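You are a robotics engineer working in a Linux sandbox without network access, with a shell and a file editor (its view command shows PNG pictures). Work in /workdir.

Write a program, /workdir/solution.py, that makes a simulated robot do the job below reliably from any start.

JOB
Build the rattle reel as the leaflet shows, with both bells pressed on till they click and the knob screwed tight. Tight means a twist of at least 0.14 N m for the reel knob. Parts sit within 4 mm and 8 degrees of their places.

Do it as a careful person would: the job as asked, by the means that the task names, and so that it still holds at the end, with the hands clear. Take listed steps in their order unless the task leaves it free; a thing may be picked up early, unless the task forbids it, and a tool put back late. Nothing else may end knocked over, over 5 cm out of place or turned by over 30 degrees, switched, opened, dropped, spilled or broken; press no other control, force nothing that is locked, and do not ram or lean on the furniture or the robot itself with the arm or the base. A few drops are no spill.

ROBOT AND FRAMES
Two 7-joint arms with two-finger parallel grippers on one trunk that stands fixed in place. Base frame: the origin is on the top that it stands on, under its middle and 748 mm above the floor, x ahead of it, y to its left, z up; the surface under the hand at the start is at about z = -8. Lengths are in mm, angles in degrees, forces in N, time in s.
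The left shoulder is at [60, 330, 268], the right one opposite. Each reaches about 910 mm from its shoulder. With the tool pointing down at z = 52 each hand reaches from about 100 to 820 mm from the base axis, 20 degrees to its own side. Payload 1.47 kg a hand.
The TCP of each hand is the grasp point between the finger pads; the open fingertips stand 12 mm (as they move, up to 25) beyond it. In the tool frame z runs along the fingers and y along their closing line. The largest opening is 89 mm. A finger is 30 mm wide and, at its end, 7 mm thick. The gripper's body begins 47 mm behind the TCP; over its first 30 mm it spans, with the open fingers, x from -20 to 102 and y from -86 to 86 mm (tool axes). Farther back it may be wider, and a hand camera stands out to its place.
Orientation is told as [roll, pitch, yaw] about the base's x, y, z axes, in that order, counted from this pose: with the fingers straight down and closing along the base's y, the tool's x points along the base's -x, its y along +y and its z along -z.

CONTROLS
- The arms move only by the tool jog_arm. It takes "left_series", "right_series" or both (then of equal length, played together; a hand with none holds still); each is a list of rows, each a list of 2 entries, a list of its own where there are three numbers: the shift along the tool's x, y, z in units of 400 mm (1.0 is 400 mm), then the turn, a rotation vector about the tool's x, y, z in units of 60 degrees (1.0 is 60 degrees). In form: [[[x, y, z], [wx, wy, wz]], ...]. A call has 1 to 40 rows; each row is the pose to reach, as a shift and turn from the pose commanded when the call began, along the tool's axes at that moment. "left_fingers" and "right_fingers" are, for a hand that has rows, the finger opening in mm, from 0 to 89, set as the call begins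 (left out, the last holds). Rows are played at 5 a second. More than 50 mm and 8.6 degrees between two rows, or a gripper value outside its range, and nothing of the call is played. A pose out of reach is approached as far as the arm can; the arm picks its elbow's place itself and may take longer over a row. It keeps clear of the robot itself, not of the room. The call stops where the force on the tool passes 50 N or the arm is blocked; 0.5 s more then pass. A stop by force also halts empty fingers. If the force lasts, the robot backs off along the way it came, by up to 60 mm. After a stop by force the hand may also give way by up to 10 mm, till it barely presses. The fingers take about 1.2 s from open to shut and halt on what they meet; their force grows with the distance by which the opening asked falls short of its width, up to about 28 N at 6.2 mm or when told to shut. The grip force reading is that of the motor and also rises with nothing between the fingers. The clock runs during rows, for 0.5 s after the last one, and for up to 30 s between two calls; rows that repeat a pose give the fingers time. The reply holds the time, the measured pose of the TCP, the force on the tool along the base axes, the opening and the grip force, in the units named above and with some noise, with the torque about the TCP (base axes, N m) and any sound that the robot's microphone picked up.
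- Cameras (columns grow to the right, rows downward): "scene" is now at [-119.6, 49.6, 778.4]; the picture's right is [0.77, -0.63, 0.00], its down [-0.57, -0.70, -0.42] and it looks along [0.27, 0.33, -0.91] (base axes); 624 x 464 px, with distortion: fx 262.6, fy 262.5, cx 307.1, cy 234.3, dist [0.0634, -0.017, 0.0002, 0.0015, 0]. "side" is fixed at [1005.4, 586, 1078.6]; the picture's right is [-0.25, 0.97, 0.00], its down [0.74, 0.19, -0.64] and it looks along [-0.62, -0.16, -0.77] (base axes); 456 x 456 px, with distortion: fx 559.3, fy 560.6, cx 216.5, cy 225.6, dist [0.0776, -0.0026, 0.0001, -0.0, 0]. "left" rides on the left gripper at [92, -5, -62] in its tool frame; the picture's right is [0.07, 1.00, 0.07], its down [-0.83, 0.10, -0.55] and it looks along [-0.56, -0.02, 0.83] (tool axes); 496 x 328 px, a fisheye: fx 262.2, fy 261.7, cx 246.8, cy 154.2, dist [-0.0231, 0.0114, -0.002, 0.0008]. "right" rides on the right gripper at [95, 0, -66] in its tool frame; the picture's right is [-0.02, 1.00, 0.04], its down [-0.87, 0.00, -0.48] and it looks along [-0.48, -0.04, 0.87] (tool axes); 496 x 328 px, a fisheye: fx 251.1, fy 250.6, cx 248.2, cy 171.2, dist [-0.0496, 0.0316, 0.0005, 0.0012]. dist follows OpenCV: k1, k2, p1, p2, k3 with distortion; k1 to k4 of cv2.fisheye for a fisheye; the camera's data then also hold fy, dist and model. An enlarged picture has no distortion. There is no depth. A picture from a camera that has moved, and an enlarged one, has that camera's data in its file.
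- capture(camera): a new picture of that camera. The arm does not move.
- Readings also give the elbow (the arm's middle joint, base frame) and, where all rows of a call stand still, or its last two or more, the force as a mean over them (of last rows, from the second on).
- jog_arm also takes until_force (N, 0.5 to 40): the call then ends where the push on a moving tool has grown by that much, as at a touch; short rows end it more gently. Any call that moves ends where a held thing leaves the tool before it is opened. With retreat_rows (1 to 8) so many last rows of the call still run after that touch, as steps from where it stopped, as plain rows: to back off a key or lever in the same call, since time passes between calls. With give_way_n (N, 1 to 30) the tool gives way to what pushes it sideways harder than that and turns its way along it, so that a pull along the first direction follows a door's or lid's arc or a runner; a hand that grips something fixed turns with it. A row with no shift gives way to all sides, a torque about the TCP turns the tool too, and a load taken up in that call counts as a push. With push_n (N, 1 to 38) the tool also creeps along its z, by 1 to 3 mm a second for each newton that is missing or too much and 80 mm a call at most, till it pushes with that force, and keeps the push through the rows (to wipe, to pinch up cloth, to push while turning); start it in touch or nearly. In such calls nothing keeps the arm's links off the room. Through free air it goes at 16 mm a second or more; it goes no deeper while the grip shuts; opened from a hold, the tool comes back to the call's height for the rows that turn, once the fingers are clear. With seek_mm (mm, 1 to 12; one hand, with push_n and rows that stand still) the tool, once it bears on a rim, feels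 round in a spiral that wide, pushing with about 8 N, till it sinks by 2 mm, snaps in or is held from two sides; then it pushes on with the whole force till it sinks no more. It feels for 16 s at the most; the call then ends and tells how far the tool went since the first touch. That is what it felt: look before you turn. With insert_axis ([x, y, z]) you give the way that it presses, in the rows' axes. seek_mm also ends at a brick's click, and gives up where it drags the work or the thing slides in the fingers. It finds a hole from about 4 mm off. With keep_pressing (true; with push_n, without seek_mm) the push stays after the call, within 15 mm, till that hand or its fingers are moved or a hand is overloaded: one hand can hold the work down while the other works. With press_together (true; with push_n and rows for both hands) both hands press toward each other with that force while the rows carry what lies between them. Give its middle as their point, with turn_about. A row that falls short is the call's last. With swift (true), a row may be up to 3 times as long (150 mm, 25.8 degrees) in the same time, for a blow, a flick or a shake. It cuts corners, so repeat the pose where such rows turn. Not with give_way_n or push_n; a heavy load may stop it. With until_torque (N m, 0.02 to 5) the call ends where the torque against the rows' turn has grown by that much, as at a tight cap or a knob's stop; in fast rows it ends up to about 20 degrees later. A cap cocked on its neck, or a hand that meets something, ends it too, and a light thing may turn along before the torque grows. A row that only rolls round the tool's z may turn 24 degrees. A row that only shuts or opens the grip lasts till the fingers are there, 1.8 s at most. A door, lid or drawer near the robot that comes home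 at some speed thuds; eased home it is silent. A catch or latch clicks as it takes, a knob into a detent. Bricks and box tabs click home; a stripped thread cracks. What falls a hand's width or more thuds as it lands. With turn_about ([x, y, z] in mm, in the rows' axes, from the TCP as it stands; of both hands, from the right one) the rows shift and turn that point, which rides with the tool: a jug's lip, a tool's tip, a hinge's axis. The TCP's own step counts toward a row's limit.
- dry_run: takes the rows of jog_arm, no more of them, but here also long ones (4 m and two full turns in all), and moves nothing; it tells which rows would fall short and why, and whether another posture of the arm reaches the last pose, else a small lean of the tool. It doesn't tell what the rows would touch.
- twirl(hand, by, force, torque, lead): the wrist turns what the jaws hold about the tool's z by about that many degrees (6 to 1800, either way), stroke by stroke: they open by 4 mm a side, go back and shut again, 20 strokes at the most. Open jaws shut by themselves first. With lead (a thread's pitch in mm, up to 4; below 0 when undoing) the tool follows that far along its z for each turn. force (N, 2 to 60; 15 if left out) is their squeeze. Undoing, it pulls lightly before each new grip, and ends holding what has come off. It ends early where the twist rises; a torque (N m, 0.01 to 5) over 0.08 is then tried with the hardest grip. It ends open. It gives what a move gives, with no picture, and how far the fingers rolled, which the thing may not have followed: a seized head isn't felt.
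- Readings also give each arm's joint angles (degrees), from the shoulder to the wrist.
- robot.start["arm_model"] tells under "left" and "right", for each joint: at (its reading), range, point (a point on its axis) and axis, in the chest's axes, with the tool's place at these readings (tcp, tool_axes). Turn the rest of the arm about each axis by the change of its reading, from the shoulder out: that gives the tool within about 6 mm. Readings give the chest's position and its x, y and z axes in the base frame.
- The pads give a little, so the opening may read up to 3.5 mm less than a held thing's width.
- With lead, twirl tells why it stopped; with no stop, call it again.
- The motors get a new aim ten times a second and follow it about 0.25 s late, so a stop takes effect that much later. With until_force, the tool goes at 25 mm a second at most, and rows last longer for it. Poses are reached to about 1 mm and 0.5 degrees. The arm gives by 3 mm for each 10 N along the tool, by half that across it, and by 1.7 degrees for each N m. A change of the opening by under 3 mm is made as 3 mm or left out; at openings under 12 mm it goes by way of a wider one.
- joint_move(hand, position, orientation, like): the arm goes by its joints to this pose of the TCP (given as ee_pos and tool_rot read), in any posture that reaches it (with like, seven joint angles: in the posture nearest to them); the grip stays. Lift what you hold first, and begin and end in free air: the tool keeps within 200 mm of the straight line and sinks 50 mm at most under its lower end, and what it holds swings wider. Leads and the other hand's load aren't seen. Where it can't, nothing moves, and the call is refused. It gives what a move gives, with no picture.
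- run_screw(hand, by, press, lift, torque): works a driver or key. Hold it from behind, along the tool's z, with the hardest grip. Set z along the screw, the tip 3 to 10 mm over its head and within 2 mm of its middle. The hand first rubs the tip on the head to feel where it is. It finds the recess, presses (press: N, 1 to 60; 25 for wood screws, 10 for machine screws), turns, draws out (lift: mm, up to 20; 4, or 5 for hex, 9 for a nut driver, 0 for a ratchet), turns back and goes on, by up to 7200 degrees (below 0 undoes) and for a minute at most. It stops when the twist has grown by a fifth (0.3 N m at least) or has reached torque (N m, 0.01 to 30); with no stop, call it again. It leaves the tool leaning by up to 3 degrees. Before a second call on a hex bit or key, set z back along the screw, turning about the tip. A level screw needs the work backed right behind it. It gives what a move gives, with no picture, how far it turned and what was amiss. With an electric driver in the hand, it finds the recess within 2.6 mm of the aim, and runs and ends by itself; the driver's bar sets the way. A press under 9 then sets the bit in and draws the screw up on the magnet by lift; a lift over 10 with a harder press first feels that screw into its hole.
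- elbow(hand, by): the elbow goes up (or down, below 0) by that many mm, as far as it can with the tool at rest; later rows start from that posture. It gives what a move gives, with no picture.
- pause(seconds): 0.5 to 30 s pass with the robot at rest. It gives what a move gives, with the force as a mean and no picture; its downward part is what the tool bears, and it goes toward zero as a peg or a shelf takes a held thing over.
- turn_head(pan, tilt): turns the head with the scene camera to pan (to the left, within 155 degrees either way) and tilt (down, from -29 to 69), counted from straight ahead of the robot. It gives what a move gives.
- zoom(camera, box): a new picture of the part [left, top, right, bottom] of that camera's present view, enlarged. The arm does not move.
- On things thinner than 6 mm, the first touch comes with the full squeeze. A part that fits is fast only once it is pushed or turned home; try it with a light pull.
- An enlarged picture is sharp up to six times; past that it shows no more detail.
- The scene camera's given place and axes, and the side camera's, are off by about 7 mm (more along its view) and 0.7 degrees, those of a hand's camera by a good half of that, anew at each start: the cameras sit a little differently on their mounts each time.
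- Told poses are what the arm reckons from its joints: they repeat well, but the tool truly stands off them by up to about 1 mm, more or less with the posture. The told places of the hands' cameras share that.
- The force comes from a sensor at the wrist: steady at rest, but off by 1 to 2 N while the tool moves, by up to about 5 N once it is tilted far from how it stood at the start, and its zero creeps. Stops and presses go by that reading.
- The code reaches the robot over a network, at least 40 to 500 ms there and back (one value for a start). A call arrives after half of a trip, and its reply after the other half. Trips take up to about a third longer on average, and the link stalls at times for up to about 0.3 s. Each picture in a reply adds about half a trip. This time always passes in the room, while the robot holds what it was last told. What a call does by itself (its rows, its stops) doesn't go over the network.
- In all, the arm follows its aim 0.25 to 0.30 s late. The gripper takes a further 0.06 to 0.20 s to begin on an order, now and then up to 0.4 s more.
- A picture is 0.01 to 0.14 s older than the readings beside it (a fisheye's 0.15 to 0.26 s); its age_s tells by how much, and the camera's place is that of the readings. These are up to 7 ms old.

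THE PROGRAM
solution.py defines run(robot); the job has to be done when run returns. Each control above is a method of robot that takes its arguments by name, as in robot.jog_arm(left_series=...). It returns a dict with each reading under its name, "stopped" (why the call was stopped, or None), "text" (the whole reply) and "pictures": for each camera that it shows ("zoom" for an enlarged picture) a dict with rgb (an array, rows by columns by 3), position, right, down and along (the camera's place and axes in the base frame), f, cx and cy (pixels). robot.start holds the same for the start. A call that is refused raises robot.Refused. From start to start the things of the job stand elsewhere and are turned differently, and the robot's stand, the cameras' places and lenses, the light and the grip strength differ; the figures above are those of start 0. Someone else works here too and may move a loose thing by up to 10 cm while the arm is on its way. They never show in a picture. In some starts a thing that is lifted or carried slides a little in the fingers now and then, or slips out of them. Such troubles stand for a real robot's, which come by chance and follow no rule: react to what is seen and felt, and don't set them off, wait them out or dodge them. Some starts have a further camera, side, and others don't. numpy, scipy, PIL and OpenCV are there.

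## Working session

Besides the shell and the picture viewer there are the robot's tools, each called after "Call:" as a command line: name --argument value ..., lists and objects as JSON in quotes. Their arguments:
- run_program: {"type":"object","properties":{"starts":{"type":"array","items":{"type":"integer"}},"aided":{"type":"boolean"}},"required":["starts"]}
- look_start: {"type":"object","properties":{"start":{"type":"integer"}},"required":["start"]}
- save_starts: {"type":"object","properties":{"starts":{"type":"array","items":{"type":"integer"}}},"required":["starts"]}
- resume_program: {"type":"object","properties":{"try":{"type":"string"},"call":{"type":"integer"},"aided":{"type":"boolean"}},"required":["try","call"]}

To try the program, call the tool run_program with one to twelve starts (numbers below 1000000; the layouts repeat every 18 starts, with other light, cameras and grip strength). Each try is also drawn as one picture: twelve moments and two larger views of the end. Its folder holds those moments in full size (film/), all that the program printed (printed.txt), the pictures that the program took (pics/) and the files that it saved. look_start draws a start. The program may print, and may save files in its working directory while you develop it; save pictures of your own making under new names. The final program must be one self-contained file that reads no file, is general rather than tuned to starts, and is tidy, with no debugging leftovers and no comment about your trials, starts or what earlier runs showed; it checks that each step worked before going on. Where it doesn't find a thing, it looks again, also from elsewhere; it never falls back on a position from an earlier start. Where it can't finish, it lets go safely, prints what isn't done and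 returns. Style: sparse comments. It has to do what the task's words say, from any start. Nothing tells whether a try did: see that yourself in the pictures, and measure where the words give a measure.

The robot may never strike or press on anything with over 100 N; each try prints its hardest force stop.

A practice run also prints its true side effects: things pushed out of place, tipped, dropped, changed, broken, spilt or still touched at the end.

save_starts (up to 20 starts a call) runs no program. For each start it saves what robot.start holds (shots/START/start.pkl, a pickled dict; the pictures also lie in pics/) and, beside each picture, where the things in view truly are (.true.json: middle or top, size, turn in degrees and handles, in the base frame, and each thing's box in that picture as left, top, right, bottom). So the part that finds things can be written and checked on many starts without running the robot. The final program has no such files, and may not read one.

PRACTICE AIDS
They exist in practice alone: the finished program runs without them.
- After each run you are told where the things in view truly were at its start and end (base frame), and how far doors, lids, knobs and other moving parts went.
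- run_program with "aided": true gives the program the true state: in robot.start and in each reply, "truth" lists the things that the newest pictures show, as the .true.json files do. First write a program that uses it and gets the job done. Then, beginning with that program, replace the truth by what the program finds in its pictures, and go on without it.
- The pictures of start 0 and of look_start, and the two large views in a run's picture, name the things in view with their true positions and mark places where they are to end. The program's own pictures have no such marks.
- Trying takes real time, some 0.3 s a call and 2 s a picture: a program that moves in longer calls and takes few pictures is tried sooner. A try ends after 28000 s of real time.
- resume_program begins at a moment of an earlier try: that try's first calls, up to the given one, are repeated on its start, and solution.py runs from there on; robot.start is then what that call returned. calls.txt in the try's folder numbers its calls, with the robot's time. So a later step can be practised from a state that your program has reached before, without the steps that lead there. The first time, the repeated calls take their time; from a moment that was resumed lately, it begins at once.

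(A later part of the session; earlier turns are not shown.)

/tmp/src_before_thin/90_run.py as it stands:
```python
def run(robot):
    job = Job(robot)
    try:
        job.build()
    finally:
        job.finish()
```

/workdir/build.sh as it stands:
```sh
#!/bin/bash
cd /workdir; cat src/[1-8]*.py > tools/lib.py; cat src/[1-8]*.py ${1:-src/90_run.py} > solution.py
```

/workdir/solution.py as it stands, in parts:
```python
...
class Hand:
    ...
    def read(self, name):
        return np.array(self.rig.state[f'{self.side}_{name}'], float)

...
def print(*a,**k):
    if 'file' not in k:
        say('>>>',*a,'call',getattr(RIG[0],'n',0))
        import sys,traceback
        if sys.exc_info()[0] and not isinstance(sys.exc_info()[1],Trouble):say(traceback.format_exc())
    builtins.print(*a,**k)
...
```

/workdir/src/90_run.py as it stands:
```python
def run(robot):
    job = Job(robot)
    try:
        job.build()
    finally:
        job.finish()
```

```bash
cd /workdir && grep "UNDER" runs/054_*/out.txt | cut -c10-120 | head -90; grep -n "reel v\|calib\|PICK" runs/054_start180/out.txt | cut -c1-150 | head -40
```

```text
start180/out.txt:[802]    sits v 95 rung UNDER [258. 431.  33.] False 0.38 n 19 dz -0.5
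start180/out.txt:[802]    sits v 95 rung UNDER [215. 466.  33.] False 0.32 n 17 dz 0.5
start180/out.txt:[802]    sits v 95 rung UNDER [293. 474.  33.] False 0.00 n 3 dz 0.0
start180/out.txt:[802]    sits v 95 rung UNDER [250. 508.  33.] False 0.30 n 16 dz 0.6
start180/out.txt:[807]    sits v 96 rung UNDER [258. 432.  33.] True 0.79 n 75 dz 1.0
start180/out.txt:[807]    sits v 96 rung UNDER [215. 466.  33.] True 0.64 n 36 dz -0.1
start180/out.txt:[807]    sits v 96 rung UNDER [293. 474.  33.] True 0.72 n 59 dz 0.5
start180/out.txt:[807]    sits v 96 rung UNDER [250. 509.  34.] False 0.00 n 0 dz 0.0
start180/out.txt:[811]    sits v 97 rung UNDER [250. 510.  34.] True 0.73 n 71 dz 0.8
start181/out.txt:[730]    sits v 81 rung UNDER [285.   1.  31.] False 0.38 n 18 dz -0.5
start181/out.txt:[730]    sits v 81 rung UNDER [320. -41.  31.] False 0.20 n 19 dz -0.4
start181/out.txt:[730]    sits v 81 rung UNDER [363.  -7.  32.] False 0.37 n 18 dz -0.1
start181/out.txt:[730]    sits v 81 rung UNDER [328.  36.  31.] False 0.32 n 14 dz 0.1
start181/out.txt:[739]    sits v 82 rung UNDER [285.   2.  33.] True 0.76 n 70 dz 0.6
start181/out.txt:[739]    sits v 82 rung UNDER [318. -41.  33.] True 0.67 n 46 dz 0.2
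start181/out.txt:[739]    sits v 82 rung UNDER [362.  -8.  33.] False 0.06 n 5 dz -0.3
start181/out.txt:[739]    sits v 82 rung UNDER [328.  36.  33.] True 0.71 n 46 dz -0.2
start181/out.txt:[743]    sits v 83 rung UNDER [362.  -8.  31.] True 0.81 n 71 dz 0.6
start183/out.txt:[930]    sits v 88 rung UNDER [304.  39.  34.] False 0.45 n 17 dz 0.1
start183/out.txt:[930]    sits v 88 rung UNDER [283.  89.  34.] False 0.41 n 18 dz 0.6
start183/out.txt:[930]    sits v 88 rung UNDER [232.  68.  34.] False 0.31 n 16 dz 0.2
start183/out.txt:[930]    sits v 88 rung UNDER [254.  18.  34.] False 0.42 n 18 dz -0.3
start183/out.txt:[936]    sits v 89 rung UNDER [303.  40.  33.] True 0.76 n 69 dz 0.8
start183/out.txt:[936]    sits v 89 rung UNDER [282.  90.  34.] True 0.71 n 45 dz 0.1
start183/out.txt:[936]    sits v 89 rung UNDER [232.  68.  34.] False 0.00 n 0 dz 0.0
start183/out.txt:[936]    sits v 89 rung UNDER [253.  18.  34.] True 0.74 n 52 dz 0.0
start183/out.txt:[941]    sits v 90 rung UNDER [231.  68.  34.] True 0.74 n 71 dz 1.0
start184/out.txt:[818]    sits v 94 rung UNDER [244.  12.  41.] False 0.56 n 17 dz -0.6
start184/out.txt:[818]    sits v 94 rung UNDER [248. -67.  42.] False 0.63 n 18 dz 0.1
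start184/out.txt:[818]    sits v 94 rung UNDER [286. -26.  41.] False 0.62 n 18 dz 0.8
start184/out.txt:[818]    sits v 94 rung UNDER [206. -29.  41.] False 0.61 n 16 dz -1.3
start184/out.txt:[824]    sits v 95 rung UNDER [245.  13.  41.] True 0.82 n 74 dz 0.8
start184/out.txt:[824]    sits v 95 rung UNDER [248. -66.  42.] False 0.14 n 4 dz -0.3
start184/out.txt:[824]    sits v 95 rung UNDER [286. -25.  42.] True 0.76 n 59 dz 0.0
start184/out.txt:[824]    sits v 95 rung UNDER [207. -28.  42.] True 0.65 n 32 dz 0.2
start184/out.txt:[829]    sits v 96 rung UNDER [247. -70.  43.] True 0.80 n 71 dz 0.5
start189/out.txt:[668]    sits v 75 rung UNDER [274. 216.  34.] False 0.46 n 17 dz -0.2
start189/out.txt:[668]    sits v 75 rung UNDER [320. 247.  34.] False 0.39 n 17 dz 0.6
start189/out.txt:[668]    sits v 75 rung UNDER [289. 293.  34.] False 0.48 n 17 dz 0.1
start189/out.txt:[668]    sits v 75 rung UNDER [243. 262.  34.] False 0.49 n 20 dz -1.0
start189/out.txt:[673]    sits v 76 rung UNDER [274. 217.  35.] True 0.78 n 73 dz 0.7
start189/out.txt:[673]    sits v 76 rung UNDER [319. 247.  35.] True 0.77 n 53 dz 0.1
start189/out.txt:[673]    sits v 76 rung UNDER [289. 293.  36.] False 0.00 n 0 dz 0.0
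start189/out.txt:[673]    sits v 76 rung UNDER [243. 263.  35.] True 0.70 n 38 dz -0.2
start189/out.txt:[677]    sits v 77 rung UNDER [289. 294.  33.] True 0.79 n 71 dz 0.6
start191/out.txt:[830]    sits v 92 rung UNDER [241. 317.  32.] False 0.48 n 16 dz -0.6
start191/out.txt:[830]    sits v 92 rung UNDER [195. 288.  32.] False 0.55 n 18 dz 0.3
start191/out.txt:[830]    sits v 92 rung UNDER [270. 271.  32.] False 0.41 n 18 dz 0.3
start191/out.txt:[830]    sits v 92 rung UNDER [224. 241.  32.] False 0.62 n 19 dz -0.7
start191/out.txt:[835]    sits v 93 rung UNDER [241. 318.  32.] True 0.71 n 72 dz 1.5
start191/out.txt:[835]    sits v 93 rung UNDER [195. 289.  32.] False 0.48 n 26 dz 0.3
start191/out.txt:[835]    sits v 93 rung UNDER [270. 271.  32.] True 0.67 n 58 dz 0.3
start191/out.txt:[835]    sits v 93 rung UNDER [223. 243.  32.] False 0.34 n 14 dz 0.8
start191/out.txt:[840]    sits v 94 rung UNDER [193. 287.  32.] True 0.76 n 66 dz 0.9
start191/out.txt:[840]    sits v 94 rung UNDER [222. 241.  32.] True 0.78 n 68 dz 1.7
start193/out.txt:[791]    sits v 81 rung UNDER [288.  35.  40.] False 0.59 n 15 dz -0.2
start193/out.txt:[791]    sits v 81 rung UNDER [327.  -2.  40.] False 0.60 n 17 dz 1.0
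start193/out.txt:[791]    sits v 81 rung UNDER [251.  -4.  41.] False 0.61 n 17 dz -0.4
start193/out.txt:[791]    sits v 81 rung UNDER [290. -41.  41.] False 0.62 n 18 dz 0.3
start193/out.txt:[797]    sits v 82 rung UNDER [289.  35.  40.] True 0.82 n 71 dz 0.7
start193/out.txt:[797]    sits v 82 rung UNDER [328.  -2.  41.] True 0.69 n 57 dz 0.0
start193/out.txt:[797]    sits v 82 rung UNDER [252.  -4.  40.] True 0.64 n 33 dz -0.1
start193/out.txt:[797]    sits v 82 rung UNDER [291. -41.  41.] False 0.13 n 5 dz -0.2
start193/out.txt:[802]    sits v 83 rung UNDER [291. -42.  41.] True 0.81 n 70 dz 0.2
start196/out.txt:[707]    sits v 81 rung UNDER [206. -47.  35.] False 0.57 n 15 dz 0.2
start196/out.txt:[707]    sits v 81 rung UNDER [155. -36.  35.] False 0.55 n 15 dz -0.1
start196/out.txt:[707]    sits v 81 rung UNDER [194. -99.  35.] False 0.38 n 16 dz 0.5
start196/out.txt:[707]    sits v 81 rung UNDER [143. -87.  35.] False 0.54 n 16 dz 0.6
start196/out.txt:[713]    sits v 82 rung UNDER [205. -48.  35.] True 0.74 n 72 dz 0.3
start196/out.txt:[713]    sits v 82 rung UNDER [154. -36.  35.] True 0.61 n 48 dz -0.3
start196/out.txt:[713]    sits v 82 rung UNDER [194. -99.  36.] True 0.67 n 51 dz -0.1
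start196/out.txt:[713]    sits v 82 rung UNDER [143. -88.  36.] False 0.22 n 5 dz -0.6
start196/out.txt:[721]    sits v 83 rung UNDER [140. -88.  34.] True 0.75 n 70 dz 0.2
7:[114] calib right [-7.23  1.04  3.7 ] [ 0.07 -0.18 -0.06] size 0.9724 table -7.87 [253.9 471.3  -7.9] yaw 2.5 tilt 0.0 scene err [-0.    0.   -2.87]
9:[120] PICK spacer fit right cost 3.9 lean 38 [ 63.  69.   6.  45.  20.  33. -40.] call 55
13:[144] reel v 26 [254.8 471.4  -7.8] yaw 2.5 tilt 0.1 wa0.83  ERR[ 1.7  0.5 -0.5] y-1 t0
15:[167] reel v 27 [255.1 471.7  -7.3] yaw 2.5 tilt 0.2 wa0.83  ERR[1.  0.8 0. ] y-1 t0
20:[213] calib left [3.89 0.94 2.71] [ 0.12 -0.6  -0.24] size 0.9724 table -7.87 [254.1 470.8  -7.3] yaw 2.5 tilt 0.1 scene err [-0.    0.   -2.87]  E
21:[213] PICK pegged disc fit left cost 3.4 lean 38 [ -61.   15.   -4.  122.   42.   64. -135.] call 100
25:[236] reel v 38 [253.9 470.6  -6.9] yaw 2.5 tilt 0.2 wa0.75  ERR[-0.3 -0.4  0.5] y-0 t0
27:[264] reel v 39 [254.  470.2  -6.8] yaw 2.5 tilt 0.1 wa0.76 re0.58  ERR[-0.1 -0.8  0.5] y-1 t0  ERR[-0.2 -0.8  0.9] y0 t0
31:[271] PICK bell lay left cost 16.7 lean 0 [  31.    4.   -0.  136.   -0.   40. -142.] call 131
38:[325] PICK bell lay left cost 12.5 lean -42 [ 41.  -6.  -8. 153.  51.  56.  40.] call 152
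43:[371] PICK bell fit left cost 4.1 lean 0 [ 53. -20.  -0. 160.  -0.  40.  -7.] call 174
47:[392] reel v 54 [253.9 470.5  -7.5] yaw 2.4 tilt 0.0 wa0.66 re0.51  ERR[-0.  -0.5 -0.2] y-1 t0  ERR[-0.2 -0.7  0.2] y0 t0
49:[410] reel v 55 [254.1 470.6  -7.5] yaw 2.5 tilt 0.0 wa0.70 re0.53  ERR[ 0.1 -0.4 -0.1] y-1 t0  ERR[ 0.6 -0.3  0.1] y-1 t0
51:[416] reel v 56 [253.8 470.4  -7.2] yaw 2.5 tilt 0.2 wa0.77 re0.58  ERR[-0.4 -0.4  0.1] y-0 t0  ERR[ 0.3 -0.   0.5] y-0 t0
54:[422] reel v 57 [254.  470.7  -7.5] yaw 2.6 tilt 0.1 wa0.71 re0.53  ERR[-0.1 -0.4 -0.1] y-0 t0  ERR[ 0.5 -0.3  0.1] y-1 t0
58:[443] reel v 58 [254.1 470.7  -7.2] yaw 2.5 tilt 0.0 wa0.69 re0.53  ERR[ 0.1 -0.3  0.1] y-1 t0  ERR[0.7 0.  0.6] y-0 t0
61:[446] PICK bell lay right cost 15.9 lean -42 [ 80.  28.  -3. 105.  29.  82.  29.] call 222
65:[493] PICK bell fit left cost 7.3 lean 0 [ 53. -20.  -0. 160.  -0.  40.  -7.] call 244
69:[522] reel v 65 [254.4 470.5  -7.3] yaw 2.4 tilt 0.1 wa0.79 re0.59  ERR[ 0.4 -0.6  0.1] y-1 t0  ERR[ 0.9 -0.3  0.6] y-0 t0
71:[538] reel v 66 [254.1 470.5  -7.4] yaw 2.4 tilt 0.1 wa0.77 re0.55  ERR[ 0.1 -0.6 -0.1] y-1 t0  ERR[ 0.5 -1.   0.3] y-0 t0
73:[544] reel v 67 [253.9 470.5  -7.4] yaw 2.5 tilt 0.2 wa0.77 re0.55  ERR[-0.2 -0.3 -0.1] y-0 t0  ERR[ 0.2 -0.8  0.2] y-0 t0
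76:[548] reel v 68 [253.7 470.9  -7.3] yaw 2.6 tilt 0.1 wa0.70 re0.56  ERR[-0.4  0.   0.1] y-0 t0  ERR[ 0.  -0.4  0.4] y-0 t0
80:[573] reel v 69 [253.9 471.4  -7.9] yaw 2.6 tilt 0.1 wa0.71 re0.57  ERR[-0.2  0.4 -0.6] y-0 t0  ERR[-0.5 -0.2 -0.1] y-0 t0
83:[576] PICK rung fit left cost 2.4 lean 0 [ 11.  -2.  -0. 139.  -0.  43. -34.] call 298
87:[600] reel v 73 [253.6 471.7  -7.1] yaw 2.4 tilt 0.0 wa0.78 re0.62  ERR[-0.4  0.7  0.2] y-1 t0  ERR[-0.7  0.1  0.5] y-1 t0
89:[621] reel v 74 [254.3 471.   -7.2] yaw 2.5 tilt 0.1 wa0.77 re0.65  ERR[0.4 0.  0.2] y-0 t0  ERR[-0.1 -0.6  0.3] y0 t0
94:[623] PICK rung fit left cost 2.8 lean 0 [ 28.  -8.  -0. 146.  -0.  43.  -2.] call 325
98:[644] reel v 78 [254.1 470.5  -7.2] yaw 2.5 tilt 0.2 wa0.79 re0.59  ERR[-0.1 -0.4  0.2] y-1 t0  ERR[-0.7 -0.8  0.2] y1 t0
100:[665] reel v 79 [254.  470.4  -7.2] yaw 2.5 tilt 0.2 wa0.78 re0.64  ERR[-0.1 -0.5  0.1] y-1 t0  ERR[-0.9 -0.9 -0.1] y-0 t0
106:[668] PICK rung fit left cost 4.6 lean 0 [ 39. -43.  33. 167.  28.  54. 122.] call 352
110:[691] reel v 83 [254.4 470.6  -7.7] yaw 2.4 tilt 0.1 wa0.69 re0.61  ERR[ 0.3 -0.5 -0.4] y-1 t0  ERR[-0.5 -0.7 -0.6] y-0 t0
112:[711] reel v 84 [254.2 470.7  -7.7] yaw 2.5 tilt 0.1 wa0.72 re0.65  ERR[ 0.1 -0.3 -0.3] y-1 t0  ERR[-0.8 -0.3 -0.6] y-0 t0
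119:[714] PICK rung fit left cost 6.9 lean 0 [ 61. -50. -32. 171. -28.  58.  -5.] call 379
123:[731] reel v 88 [253.9 470.3  -7.2] yaw 2.4 tilt 0.2 wa0.78 re0.64  ERR[-0.3 -0.6  0.1] y-1 t0  ERR[-0.9 -0.9 -0.1] y-0 t0
125:[752] reel v 89 [254.1 470.5  -7.2] yaw 2.4 tilt 0.2 wa0.77 re0.68  ERR[-0.1 -0.4  0.1] y-1 t0  ERR[-0.3 -0.6 -0.3] y0 t0
134:[760] PICK cover disc fit left cost 4.0 lean 0 [-55. -44. -33. 171. -29.  52.  16.] call 408
138:[779] reel v 94 [254.4 470.5  -7.5] yaw 2.4 tilt 0.1 wa0.70 re0.68  ERR[ 0.2 -0.5 -0.1] y-1 t0  ERR[ 0.2 -1.   0. ] y0 t0
141:[802] reel v 95 [253.3 470.1  -7.8] yaw 2.4 tilt 0.1 wa0.55 re0.59  ERR[ 0.2 -1.  -0.5] y-1 t0  ERR[ 0.  -0.4 -0.1] y-0 t0
148:[807] reel v 96 [253.6 469.9  -7.4] yaw 2.5 tilt 0.2 wa0.72 re0.58  ERR[ 0.4 -1.  -0. ] y-1 t0  ERR[-0.   0.2  0.2] y0 t0
154:[811] reel v 97 [253.1 470.5  -7.1] yaw 2.3 tilt 0.0 wa0.66 re0.54  ERR[ 0.1 -0.6  0.3] y-1 t0  ERR[-0.8  1.   1. ] y-1 t0
```

```bash
cd /workdir && ./build.sh && cp solution.py /tmp/final_v6.py && python - <<'E'
import ast,re,collections
s=open('solution.py').read()
t=ast.parse(s)
names=collections.Counter(re.findall(r'[A-Za-z_]\w*',s))
defs=[n.name for n in ast.walk(t) if isinstance(n,(ast.FunctionDef,ast.ClassDef))]+[x.id for n in ast.walk(t) if isinstance(n,ast.Assign) for tg in n.targets for x in ast.walk(tg) if isinstance(x,ast.Name)]+[a.asname or a.name for n in ast.walk(t) if isinstance(n,(ast.Import,ast.ImportFrom)) for a in n.names]
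print('once',[d for d in set(defs) if names[d]<2])
print('maxlen',max(map(len,s.split('\n'))),len(s.split('\n')))
E
python -m pyflakes solution.py 2>&1 | head; grep -n "#\|print(\|open(\|truth" solution.py | cut -c1-170
```

```text
once ['run', '__add__', '__call__', '__matmul__']
maxlen 132 1998
python3.13: No module named pyflakes
12:# ---------------------------------------------------------------- geometry
115:# ---------------------------------------------------------------- the kit, at full size
248:# ---------------------------------------------------------------- fitting shapes to pictures
403:# ---------------------------------------------------------------- finding things on the table
569:# ---------------------------------------------------------------- what stands about
571:# How high other things on the table are taken to be: as a rule, and where the hand has to come down beside them by feel.
637:# ---------------------------------------------------------------- the arms
639:# Balls that fill the upright right arm (the left is its mirror image): link, place from the shoulder, radius.
727:# ---------------------------------------------------------------- moving a hand
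729:# Departures from the plain posture: the elbow swung aside.
1053:# ---------------------------------------------------------------- keeping track of the parts
1055:# How each part can rest, the likeliest way first.
1059:# For calibrating: points of the plate, and views of it (distance, the tool's lean, angles off the tool's axis).
1064:# The tool's leans for looking down on a thing, and in under the cover.
1409:                if not self.fitted(COVER):  # the cover hides the bells, and all quarter turns look alike
1455:# ---------------------------------------------------------------- planning a move
1459:# Holds on an upright part: the tool's lean, the height on the part's axis of the fingertips' edge, and the
1460:# axis's place along that edge. A leaning tool lets the axle pass the palm.
1464:# The height at which a part first meets what it goes onto, and how far back and up the hand stays to see that.
1639:# ---------------------------------------------------------------- the job
1708:        if shape is RUNG:  # a push on the reel can unseat what is on it
1817:            straight = norm(hand.force[:2]) < 2 + hand.push / 15  # a sideways load jams the bell on its stud
1979:                print(f'Setback: {trouble}')
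1989:        print('Not done: ' + ', '.join(undone) if undone else 'The reel is built: both bells clicked and the knob is tight.')
```

Call:
run_program --starts '[270,271,272,273,274,275,276,277]'

```text
start 270: the program ran to its end; ended at 1253 s after 684 calls; force stops 0; side effects: none; picture: runs/055_start270/film.png
truly, at the start (base frame, mm): reel wall plate middle [259.0, 419.0, 54.0], turned -178.0 degrees; axle spacer middle [378.0, 450.0, -1.0], turned 127.0 degrees; pegged disc middle [363.0, 659.0, 7.0], turned -179.0 degrees; reel rung middle [453.0, 270.0, 22.0], turned 128.0 degrees; reel rung middle [248.0, 205.0, 22.0], turned -108.0 degrees; reel rung middle [151.0, 99.0, 22.0], turned 101.0 degrees; reel rung middle [385.0, 173.0, 22.0], turned 15.0 degrees; cover disc middle [89.0, 562.0, 5.0], turned -13.0 degrees; sleigh bell middle [424.0, 106.0, 2.0], turned 6.0 degrees; sleigh bell middle [38.0, 103.0, 2.0], turned 34.0 degrees; reel knob middle [404.0, 266.0, 2.0], turned 28.0 degrees; decoy back middle [410.0, -79.0, 16.0], turned -95.0 degrees; decoy wing middle [329.0, -107.0, 4.0], turned -91.0 degrees; decoy wing middle [225.0, -50.0, 4.0], turned -136.0 degrees; reel leaflet middle [585.0, 377.0, 128.0], turned -85.0 degrees; label feeder middle [107.0, 1007.0, 27.0], turned -86.0 degrees
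truly, at the end (base frame, mm): reel wall plate middle [259.0, 421.0, 54.0], turned -175.0 degrees; axle spacer middle [260.0, 422.0, 17.0], turned 103.0 degrees; pegged disc middle [259.0, 422.0, 38.0], turned -174.0 degrees; reel rung middle [298.0, 426.0, 62.0], turned 150.0 degrees; reel rung middle [263.0, 383.0, 62.0], turned -13.0 degrees; reel rung middle [220.0, 417.0, 62.0], turned -135.0 degrees; reel rung middle [255.0, 460.0, 62.0], turned 6.0 degrees; cover disc middle [260.0, 421.0, 94.0], turned 6.0 degrees; sleigh bell middle [279.0, 447.0, 46.0], turned -45.0 degrees; sleigh bell middle [239.0, 396.0, 46.0], turned 17.0 degrees; reel knob middle [259.0, 421.0, 118.0], turned -108.0 degrees
Setback: the bell is not in the fingers
Setback: the bell is not in the fingers
Setback: the rung is not in the fingers
Setback: no rung is to be seen
The reel is built: both bells clicked and the knob is tight.

start 271: the program ran to its end; ended at 981 s after 532 calls; force stops 0; side effects: none; picture: runs/055_start271/film.png
truly, at the start (base frame, mm): reel wall plate middle [324.0, -1.0, 52.0], turned -101.0 degrees; axle spacer middle [195.0, -151.0, -3.0], turned 117.0 degrees; pegged disc middle [358.0, 270.0, 5.0], turned -174.0 degrees; reel rung middle [345.0, -171.0, 20.0], turned 73.0 degrees; reel rung middle [219.0, 85.0, 20.0], turned -35.0 degrees; reel rung middle [382.0, -112.0, 20.0], turned 34.0 degrees; reel rung middle [204.0, -248.0, 20.0], turned -15.0 degrees; cover disc middle [222.0, 203.0, 3.0], turned 86.0 degrees; sleigh bell middle [129.0, 29.0, 0.0], turned -133.0 degrees; sleigh bell middle [150.0, -88.0, 0.0], turned -127.0 degrees; reel knob middle [351.0, 168.0, 0.0], turned 53.0 degrees; reel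 leaflet middle [605.0, -82.0, 131.0], turned -88.0 degrees
truly, at the end (base frame, mm): reel wall plate middle [323.0, 1.0, 52.0], turned -99.0 degrees; axle spacer middle [324.0, 1.0, 15.0], turned 122.0 degrees; pegged disc middle [323.0, 1.0, 36.0], turned -99.0 degrees; reel rung middle [361.0, -5.0, 60.0], turned 62.0 degrees; reel rung middle [285.0, 7.0, 60.0], turned -135.0 degrees; reel rung middle [329.0, 39.0, 60.0], turned 54.0 degrees; reel rung middle [317.0, -37.0, 60.0], turned 37.0 degrees; cover disc middle [324.0, 1.0, 92.0], turned 81.0 degrees; sleigh bell middle [342.0, -25.0, 44.0], turned 69.0 degrees; sleigh bell middle [304.0, 27.0, 44.0], turned -2.0 degrees; reel knob middle [323.0, 1.0, 116.0], turned -62.0 degrees
The reel is built: both bells clicked and the knob is tight.

start 272: the program ran to its end; ended at 997 s after 531 calls; force stops 0; side effects: none; picture: runs/055_start272/film.png
truly, at the start (base frame, mm): reel wall plate middle [276.0, -40.0, 58.0], turned -94.0 degrees; axle spacer middle [183.0, 120.0, 3.0], turned -139.0 degrees; pegged disc middle [407.0, 141.0, 11.0], turned -38.0 degrees; reel rung middle [310.0, -320.0, 26.0], turned 119.0 degrees; reel rung middle [139.0, -50.0, 26.0], turned 1.0 degrees; reel rung middle [474.0, -63.0, 26.0], turned 3.0 degrees; reel rung middle [419.0, -91.0, 26.0], turned 100.0 degrees; cover disc middle [227.0, 214.0, 9.0], turned -74.0 degrees; sleigh bell middle [453.0, -288.0, 6.0], turned 141.0 degrees; sleigh bell middle [293.0, -174.0, 6.0], turned -44.0 degrees; reel knob middle [432.0, 35.0, 6.0], turned -133.0 degrees; reel leaflet middle [624.0, -135.0, 119.0], turned -87.0 degrees; decoy back middle [461.0, -547.0, 19.0], turned -132.0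 degrees; decoy wing middle [325.0, -520.0, 7.0], turned -127.0 degrees; decoy wing middle [239.0, -502.0, 7.0], turned -116.0 degrees
truly, at the end (base frame, mm): reel wall plate middle [274.0, -37.0, 58.0], turned -90.0 degrees; axle spacer middle [273.0, -36.0, 20.0], turned -140.0 degrees; pegged disc middle [274.0, -36.0, 42.0], turned -89.0 degrees; reel rung middle [235.0, -37.0, 67.0], turned 56.0 degrees; reel rung middle [273.0, 3.0, 67.0], turned 32.0 degrees; reel rung middle [274.0, -76.0, 67.0], turned -72.0 degrees; reel rung middle [313.0, -36.0, 67.0], turned 130.0 degrees; cover disc middle [274.0, -36.0, 99.0], turned 1.0 degrees; sleigh bell middle [297.0, -59.0, 50.0], turned 92.0 degrees; sleigh bell middle [250.0, -14.0, 50.0], turned 88.0 degrees; reel knob middle [274.0, -37.0, 123.0], turned 74.0 degrees
The reel is built: both bells clicked and the knob is tight.

start 273: the program ran to its end; ended at 1243 s after 558 calls; force stops 0; side effects: none; picture: runs/055_start273/film.png
truly, at the start (base frame, mm): reel wall plate middle [267.0, 55.0, 54.0], turned -24.0 degrees; axle spacer middle [88.0, -51.0, 0.0], turned -63.0 degrees; pegged disc middle [282.0, 227.0, 8.0], turned -73.0 degrees; reel rung middle [107.0, -230.0, 23.0], turned 66.0 degrees; reel rung middle [440.0, -214.0, 23.0], turned 9.0 degrees; reel rung middle [350.0, -91.0, 23.0], turned -138.0 degrees; reel rung middle [224.0, -95.0, 23.0], turned -53.0 degrees; cover disc middle [440.0, 393.0, 6.0], turned -68.0 degrees; sleigh bell middle [457.0, 85.0, 3.0], turned -16.0 degrees; sleigh bell middle [156.0, 285.0, 3.0], turned -38.0 degrees; reel knob middle [62.0, -150.0, 3.0], turned -23.0 degrees; decoy back middle [377.0, -348.0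, 14.0], turned -109.0 degrees; decoy wing middle [258.0, -358.0, 6.0], turned -126.0 degrees; decoy wing middle [197.0, -329.0, 6.0], turned -122.0 degrees; reel leaflet middle [594.0, 63.0, 121.0], turned -91.0 degrees
truly, at the end (base frame, mm): reel wall plate middle [266.0, 54.0, 54.0], turned -21.0 degrees; axle spacer middle [267.0, 54.0, 17.0], turned 5.0 degrees; pegged disc middle [267.0, 53.0, 39.0], turned -22.0 degrees; reel rung middle [231.0, 68.0, 63.0], turned -2.0 degrees; reel rung middle [282.0, 89.0, 63.0], turned 62.0 degrees; reel rung middle [303.0, 39.0, 63.0], turned -11.0 degrees; reel rung middle [252.0, 18.0, 63.0], turned -166.0 degrees; cover disc middle [266.0, 53.0, 95.0], turned 158.0 degrees; sleigh bell middle [238.0, 41.0, 47.0], turned 14.0 degrees; sleigh bell middle [297.0, 66.0, 47.0], turned -59.0 degrees; reel knob middle [266.0, 54.0, 118.0], turned -100.0 degrees
Setback: the pegged disc lies otherwise than it seemed
The reel is built: both bells clicked and the knob is tight.

start 274: the program ran to its end; ended at 1200 s after 619 calls; force stops 0; side effects: none; picture: runs/055_start274/film.png
truly, at the start (base frame, mm): reel wall plate middle [246.0, -28.0, 61.0], turned -89.0 degrees; axle spacer middle [4.0, 83.0, 6.0], turned -22.0 degrees; pegged disc middle [152.0, 196.0, 14.0], turned -89.0 degrees; reel rung middle [337.0, -77.0, 29.0], turned 70.0 degrees; reel rung middle [331.0, -122.0, 29.0], turned -54.0 degrees; reel rung middle [346.0, -204.0, 29.0], turned 151.0 degrees; reel rung middle [231.0, -218.0, 29.0], turned 143.0 degrees; cover disc middle [333.0, 330.0, 12.0], turned 67.0 degrees; sleigh bell middle [194.0, -308.0, 9.0], turned -89.0 degrees; sleigh bell middle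 [141.0, -197.0, 9.0], turned 109.0 degrees; reel knob middle [71.0, -72.0, 9.0], turned 163.0 degrees; reel leaflet middle [528.0, -23.0, 137.0], turned -86.0 degrees; decoy wing middle [277.0, -443.0, 11.0], turned -80.0 degrees; decoy back middle [371.0, -522.0, 21.0], turned -84.0 degrees; decoy wing middle [178.0, -426.0, 11.0], turned -90.0 degrees; decoy leaflet middle [570.0, -701.0, 137.0], turned -86.0 degrees
truly, at the end (base frame, mm): reel wall plate middle [247.0, -26.0, 61.0], turned -86.0 degrees; axle spacer middle [246.0, -26.0, 23.0], turned -170.0 degrees; pegged disc middle [247.0, -27.0, 45.0], turned -86.0 degrees; reel rung middle [207.0, -30.0, 70.0], turned -17.0 degrees; reel rung middle [244.0, 13.0, 70.0], turned -77.0 degrees; reel rung middle [286.0, -25.0, 70.0], turned 79.0 degrees; reel rung middle [249.0, -67.0, 70.0], turned 73.0 degrees; cover disc middle [247.0, -27.0, 103.0], turned 4.0 degrees; sleigh bell middle [222.0, -5.0, 54.0], turned 82.0 degrees; sleigh bell middle [271.0, -49.0, 54.0], turned 18.0 degrees; reel knob middle [247.0, -26.0, 127.0], turned -48.0 degrees
Setback: the bell is not in the fingers
Setback: the hand stopped short of the bell
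Setback: the hand stopped short of the bell
The reel is built: both bells clicked and the knob is tight.

start 275: the program ran to its end; ended at 1100 s after 590 calls; force stops 0; side effects: none; picture: runs/055_start275/film.png
truly, at the start (base frame, mm): reel wall plate middle [258.0, 56.0, 61.0], turned -93.0 degrees; axle spacer middle [448.0, -202.0, 5.0], turned -95.0 degrees; pegged disc middle [301.0, 373.0, 13.0], turned -60.0 degrees; reel rung middle [423.0, -34.0, 28.0], turned -79.0 degrees; reel rung middle [63.0, -176.0, 28.0], turned 126.0 degrees; reel rung middle [251.0, -94.0, 28.0], turned 0.0 degrees; reel rung middle [353.0, 68.0, 28.0], turned 129.0 degrees; cover disc middle [36.0, 146.0, 11.0], turned 127.0 degrees; sleigh bell middle [311.0, 224.0, 8.0], turned -107.0 degrees; sleigh bell middle [392.0, -97.0, 8.0], turned 116.0 degrees; reel knob middle [154.0, 42.0, 8.0], turned 3.0 degrees; reel leaflet middle [574.0, 96.0, 128.0], turned -91.0 degrees
truly, at the end (base frame, mm): reel wall plate middle [260.0, 57.0, 61.0], turned -90.0 degrees; axle spacer middle [260.0, 56.0, 23.0], turned -64.0 degrees; pegged disc middle [260.0, 56.0, 45.0], turned 91.0 degrees; reel rung middle [300.0, 57.0, 70.0], turned -168.0 degrees; reel rung middle [260.0, 96.0, 70.0], turned -127.0 degrees; reel rung middle [261.0, 17.0, 70.0], turned 149.0 degrees; reel rung middle [221.0, 55.0, 70.0], turned 160.0 degrees; cover disc middle [260.0, 57.0, 102.0], turned -179.0 degrees; sleigh bell middle [236.0, 79.0, 53.0], turned 147.0 degrees; sleigh bell middle [284.0, 33.0, 53.0], turned 134.0 degrees; reel knob middle [260.0, 57.0, 127.0], turned 152.0 degrees
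The reel is built: both bells clicked and the knob is tight.

start 276: the program ran to its end; ended at 1164 s after 566 calls; force stops 0; side effects: none; picture: runs/055_start276/film.png
truly, at the start (base frame, mm): reel wall plate middle [255.0, -116.0, 58.0], turned 177.0 degrees; axle spacer middle [247.0, -201.0, 5.0], turned -23.0 degrees; pegged disc middle [415.0, 45.0, 13.0], turned 42.0 degrees; reel rung middle [416.0, -48.0, 27.0], turned -98.0 degrees; reel rung middle [113.0, -78.0, 27.0], turned 8.0 degrees; reel rung middle [369.0, -126.0, 27.0], turned -95.0 degrees; reel rung middle [465.0, -62.0, 27.0], turned 11.0 degrees; cover disc middle [493.0, 237.0, 11.0], turned -153.0 degrees; sleigh bell middle [306.0, -2.0, 8.0], turned 149.0 degrees; sleigh bell middle [425.0, -100.0, 8.0], turned -52.0 degrees; reel knob middle [81.0, -175.0, 8.0], turned 162.0 degrees; reel leaflet middle [603.0, -118.0, 128.0], turned -98.0 degrees; decoy wing middle [336.0, -446.0, 11.0], turned -136.0 degrees
truly, at the end (base frame, mm): reel wall plate middle [258.0, -116.0, 58.0], turned -179.0 degrees; axle spacer middle [258.0, -117.0, 22.0], turned -24.0 degrees; pegged disc middle [258.0, -117.0, 42.0], turned 1.0 degrees; reel rung middle [257.0, -79.0, 66.0], turned -36.0 degrees; reel rung middle [258.0, -154.0, 66.0], turned -7.0 degrees; reel rung middle [220.0, -117.0, 66.0], turned -77.0 degrees; reel rung middle [295.0, -116.0, 66.0], turned 118.0 degrees; cover disc middle [258.0, -117.0, 97.0], turned 1.0 degrees; sleigh bell middle [279.0, -94.0, 50.0], turned 119.0 degrees; sleigh bell middle [236.0, -139.0, 50.0], turned 128.0 degrees; reel knob middle [258.0, -116.0, 119.0], turned 109.0 degrees
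Setback: the rung is not in the fingers
The reel is built: both bells clicked and the knob is tight.

start 277: the program ran to its end; ended at 900 s after 519 calls; force stops 0; side effects: none; picture: runs/055_start277/film.png
truly, at the start (base frame, mm): reel wall plate middle [263.0, -63.0, 51.0], turned -75.0 degrees; axle spacer middle [396.0, -135.0, -1.0], turned 33.0 degrees; pegged disc middle [121.0, 204.0, 6.0], turned -82.0 degrees; reel rung middle [103.0, 99.0, 20.0], turned 44.0 degrees; reel rung middle [324.0, -201.0, 20.0], turned 21.0 degrees; reel rung middle [460.0, 81.0, 20.0], turned -41.0 degrees; reel rung middle [218.0, -273.0, 20.0], turned 143.0 degrees; cover disc middle [316.0, 325.0, 4.0], turned -92.0 degrees; sleigh bell middle [443.0, -79.0, 2.0], turned 96.0 degrees; sleigh bell middle [391.0, 213.0, 2.0], turned -147.0 degrees; reel knob middle [372.0, 67.0, 2.0], turned 149.0 degrees; decoy back middle [371.0, -461.0, 14.0], turned -114.0 degrees; decoy wing middle [279.0, -458.0, 4.0], turned -90.0 degrees; reel leaflet middle [598.0, -37.0, 127.0], turned -93.0 degrees; decoy wing middle [170.0, -483.0, 4.0], turned -88.0 degrees; decoy leaflet middle [565.0, -719.0, 127.0], turned -92.0 degrees
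truly, at the end (base frame, mm): reel wall plate middle [266.0, -64.0, 51.0], turned -73.0 degrees; axle spacer middle [266.0, -64.0, 15.0], turned 80.0 degrees; pegged disc middle [266.0, -64.0, 36.0], turned -75.0 degrees; reel rung middle [302.0, -54.0, 60.0], turned -1.0 degrees; reel rung middle [276.0, -100.0, 60.0], turned -22.0 degrees; reel rung middle [256.0, -28.0, 60.0], turned -22.0 degrees; reel rung middle [230.0, -74.0, 60.0], turned -111.0 degrees; cover disc middle [266.0, -64.0, 90.0], turned -165.0 degrees; sleigh bell middle [239.0, -49.0, 44.0], turned -85.0 degrees; sleigh bell middle [293.0, -80.0, 44.0], turned 90.0 degrees; reel knob middle [266.0, -64.0, 113.0], turned 173.0 degrees
Setback: the pegged disc is not in the fingers
The reel is built: both bells clicked and the knob is tight.
```

```bash
cd /workdir; ls runs/055_start274 runs/055_start274/pics | head -20; ls runs/055_start274/pics | wc -l; cat runs/055_start274/printed.txt; cat tools/replay.py | head -30; cat tools/mont.py
```

```text
runs/055_start274:
calls.txt
film
film.png
pics
printed.txt
solution.py

runs/055_start274/pics:
000_left.json
000_left.png
000_right.json
000_right.png
000_scene.json
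000_scene.png
000_side.json
000_side.png
007_zoom.json
007_zoom.png
008_zoom.json
216
Setback: the bell is not in the fingers
Setback: the hand stopped short of the bell
Setback: the hand stopped short of the bell
The reel is built: both bells clicked and the knob is tight.
"""dev: replays the first steps of a try on its recorded pictures"""
import sys, json,pickle,glob; sys.path.insert(0,'tools')
import numpy as np
from PIL import Image
import lib
from lib import *
np.set_printoptions(precision=2,suppress=True,linewidth=200)
run,start=sys.argv[1:3]
files=sorted(glob.glob(f'runs/{run}_start{start}/pics/*_zoom.json'))
class R:
    class Refused(Exception):pass
    def __init__(s):s.start=pickle.load(open(f'shots/{start}/start.pkl','rb'))
    def jog_arm(s,**k):
        h=[h for h in job.rig.hands if h.side+'_series' in k][0];r=k[h.side+'_series'][-1]
        p=h.pose@Pose(np.array(r[0])*400,turn(np.array(r[1])*60))
        q,_=h.arm.solve([p],h.joints[None])
        return {'stopped':None,'text':'',h.side+'_ee_pos':p.p,h.side+'_joint angles':q[0]}
    def joint_move(s,hand,position,like,orientation):
        return {'stopped':None,'text':'',hand+'_ee_pos':position,hand+'_tool_rot':orientation,hand+'_joint angles':like}
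    def zoom(s,camera,box):
        f=files.pop(0);d=json.load(open(f));d['rgb']=np.array(Image.open(f[:-4]+'png').convert('RGB'))
        for h in job.rig.hands:
            if h.side==camera:print(f[-13:],camera,box,(h.pose@h.camera).p-d['position'])
        return {'pictures':{'zoom':d}}
_ls=lib.least_squares
def ls(*a,**k):
    r=_ls(*a,**k);print('   ',k['loss'],r.x,round(r.cost,1),r.nfev,r.status);return r
lib.least_squares=ls
_fp=Sight.find_plate
def fp(s,*a,**k):
import sys, cv2, numpy as np
def mont(files, out, cols=3, w=520):
    ims=[]
    for f in files:
        im=cv2.imread(f) if isinstance(f,str) else f
        h=int(im.shape[0]*w/im.shape[1])
        im=cv2.resize(im,(w,h),interpolation=cv2.INTER_AREA if w<im.shape[1] else cv2.INTER_CUBIC)
        if isinstance(f,str):
            cv2.putText(im,'/'.join(f.split('/')[-3::2])[-30:],(3,12),0,0.42,(255,255,255),1)
        ims.append(im)
    rows=[]
    for i in range(0,len(ims),cols):
        r=ims[i:i+cols]; H=max(a.shape[0] for a in r)
        r=[np.pad(a,((0,H-a.shape[0]),(0,0),(0,0))) for a in r]
        r+=[np.zeros_like(r[0])]*(cols-len(r))
        rows.append(np.hstack(r))
    cv2.imwrite(out,np.vstack(rows))
if __name__=='__main__':
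    mont(sys.argv[4:],sys.argv[1],int(sys.argv[2]),int(sys.argv[3]))
```

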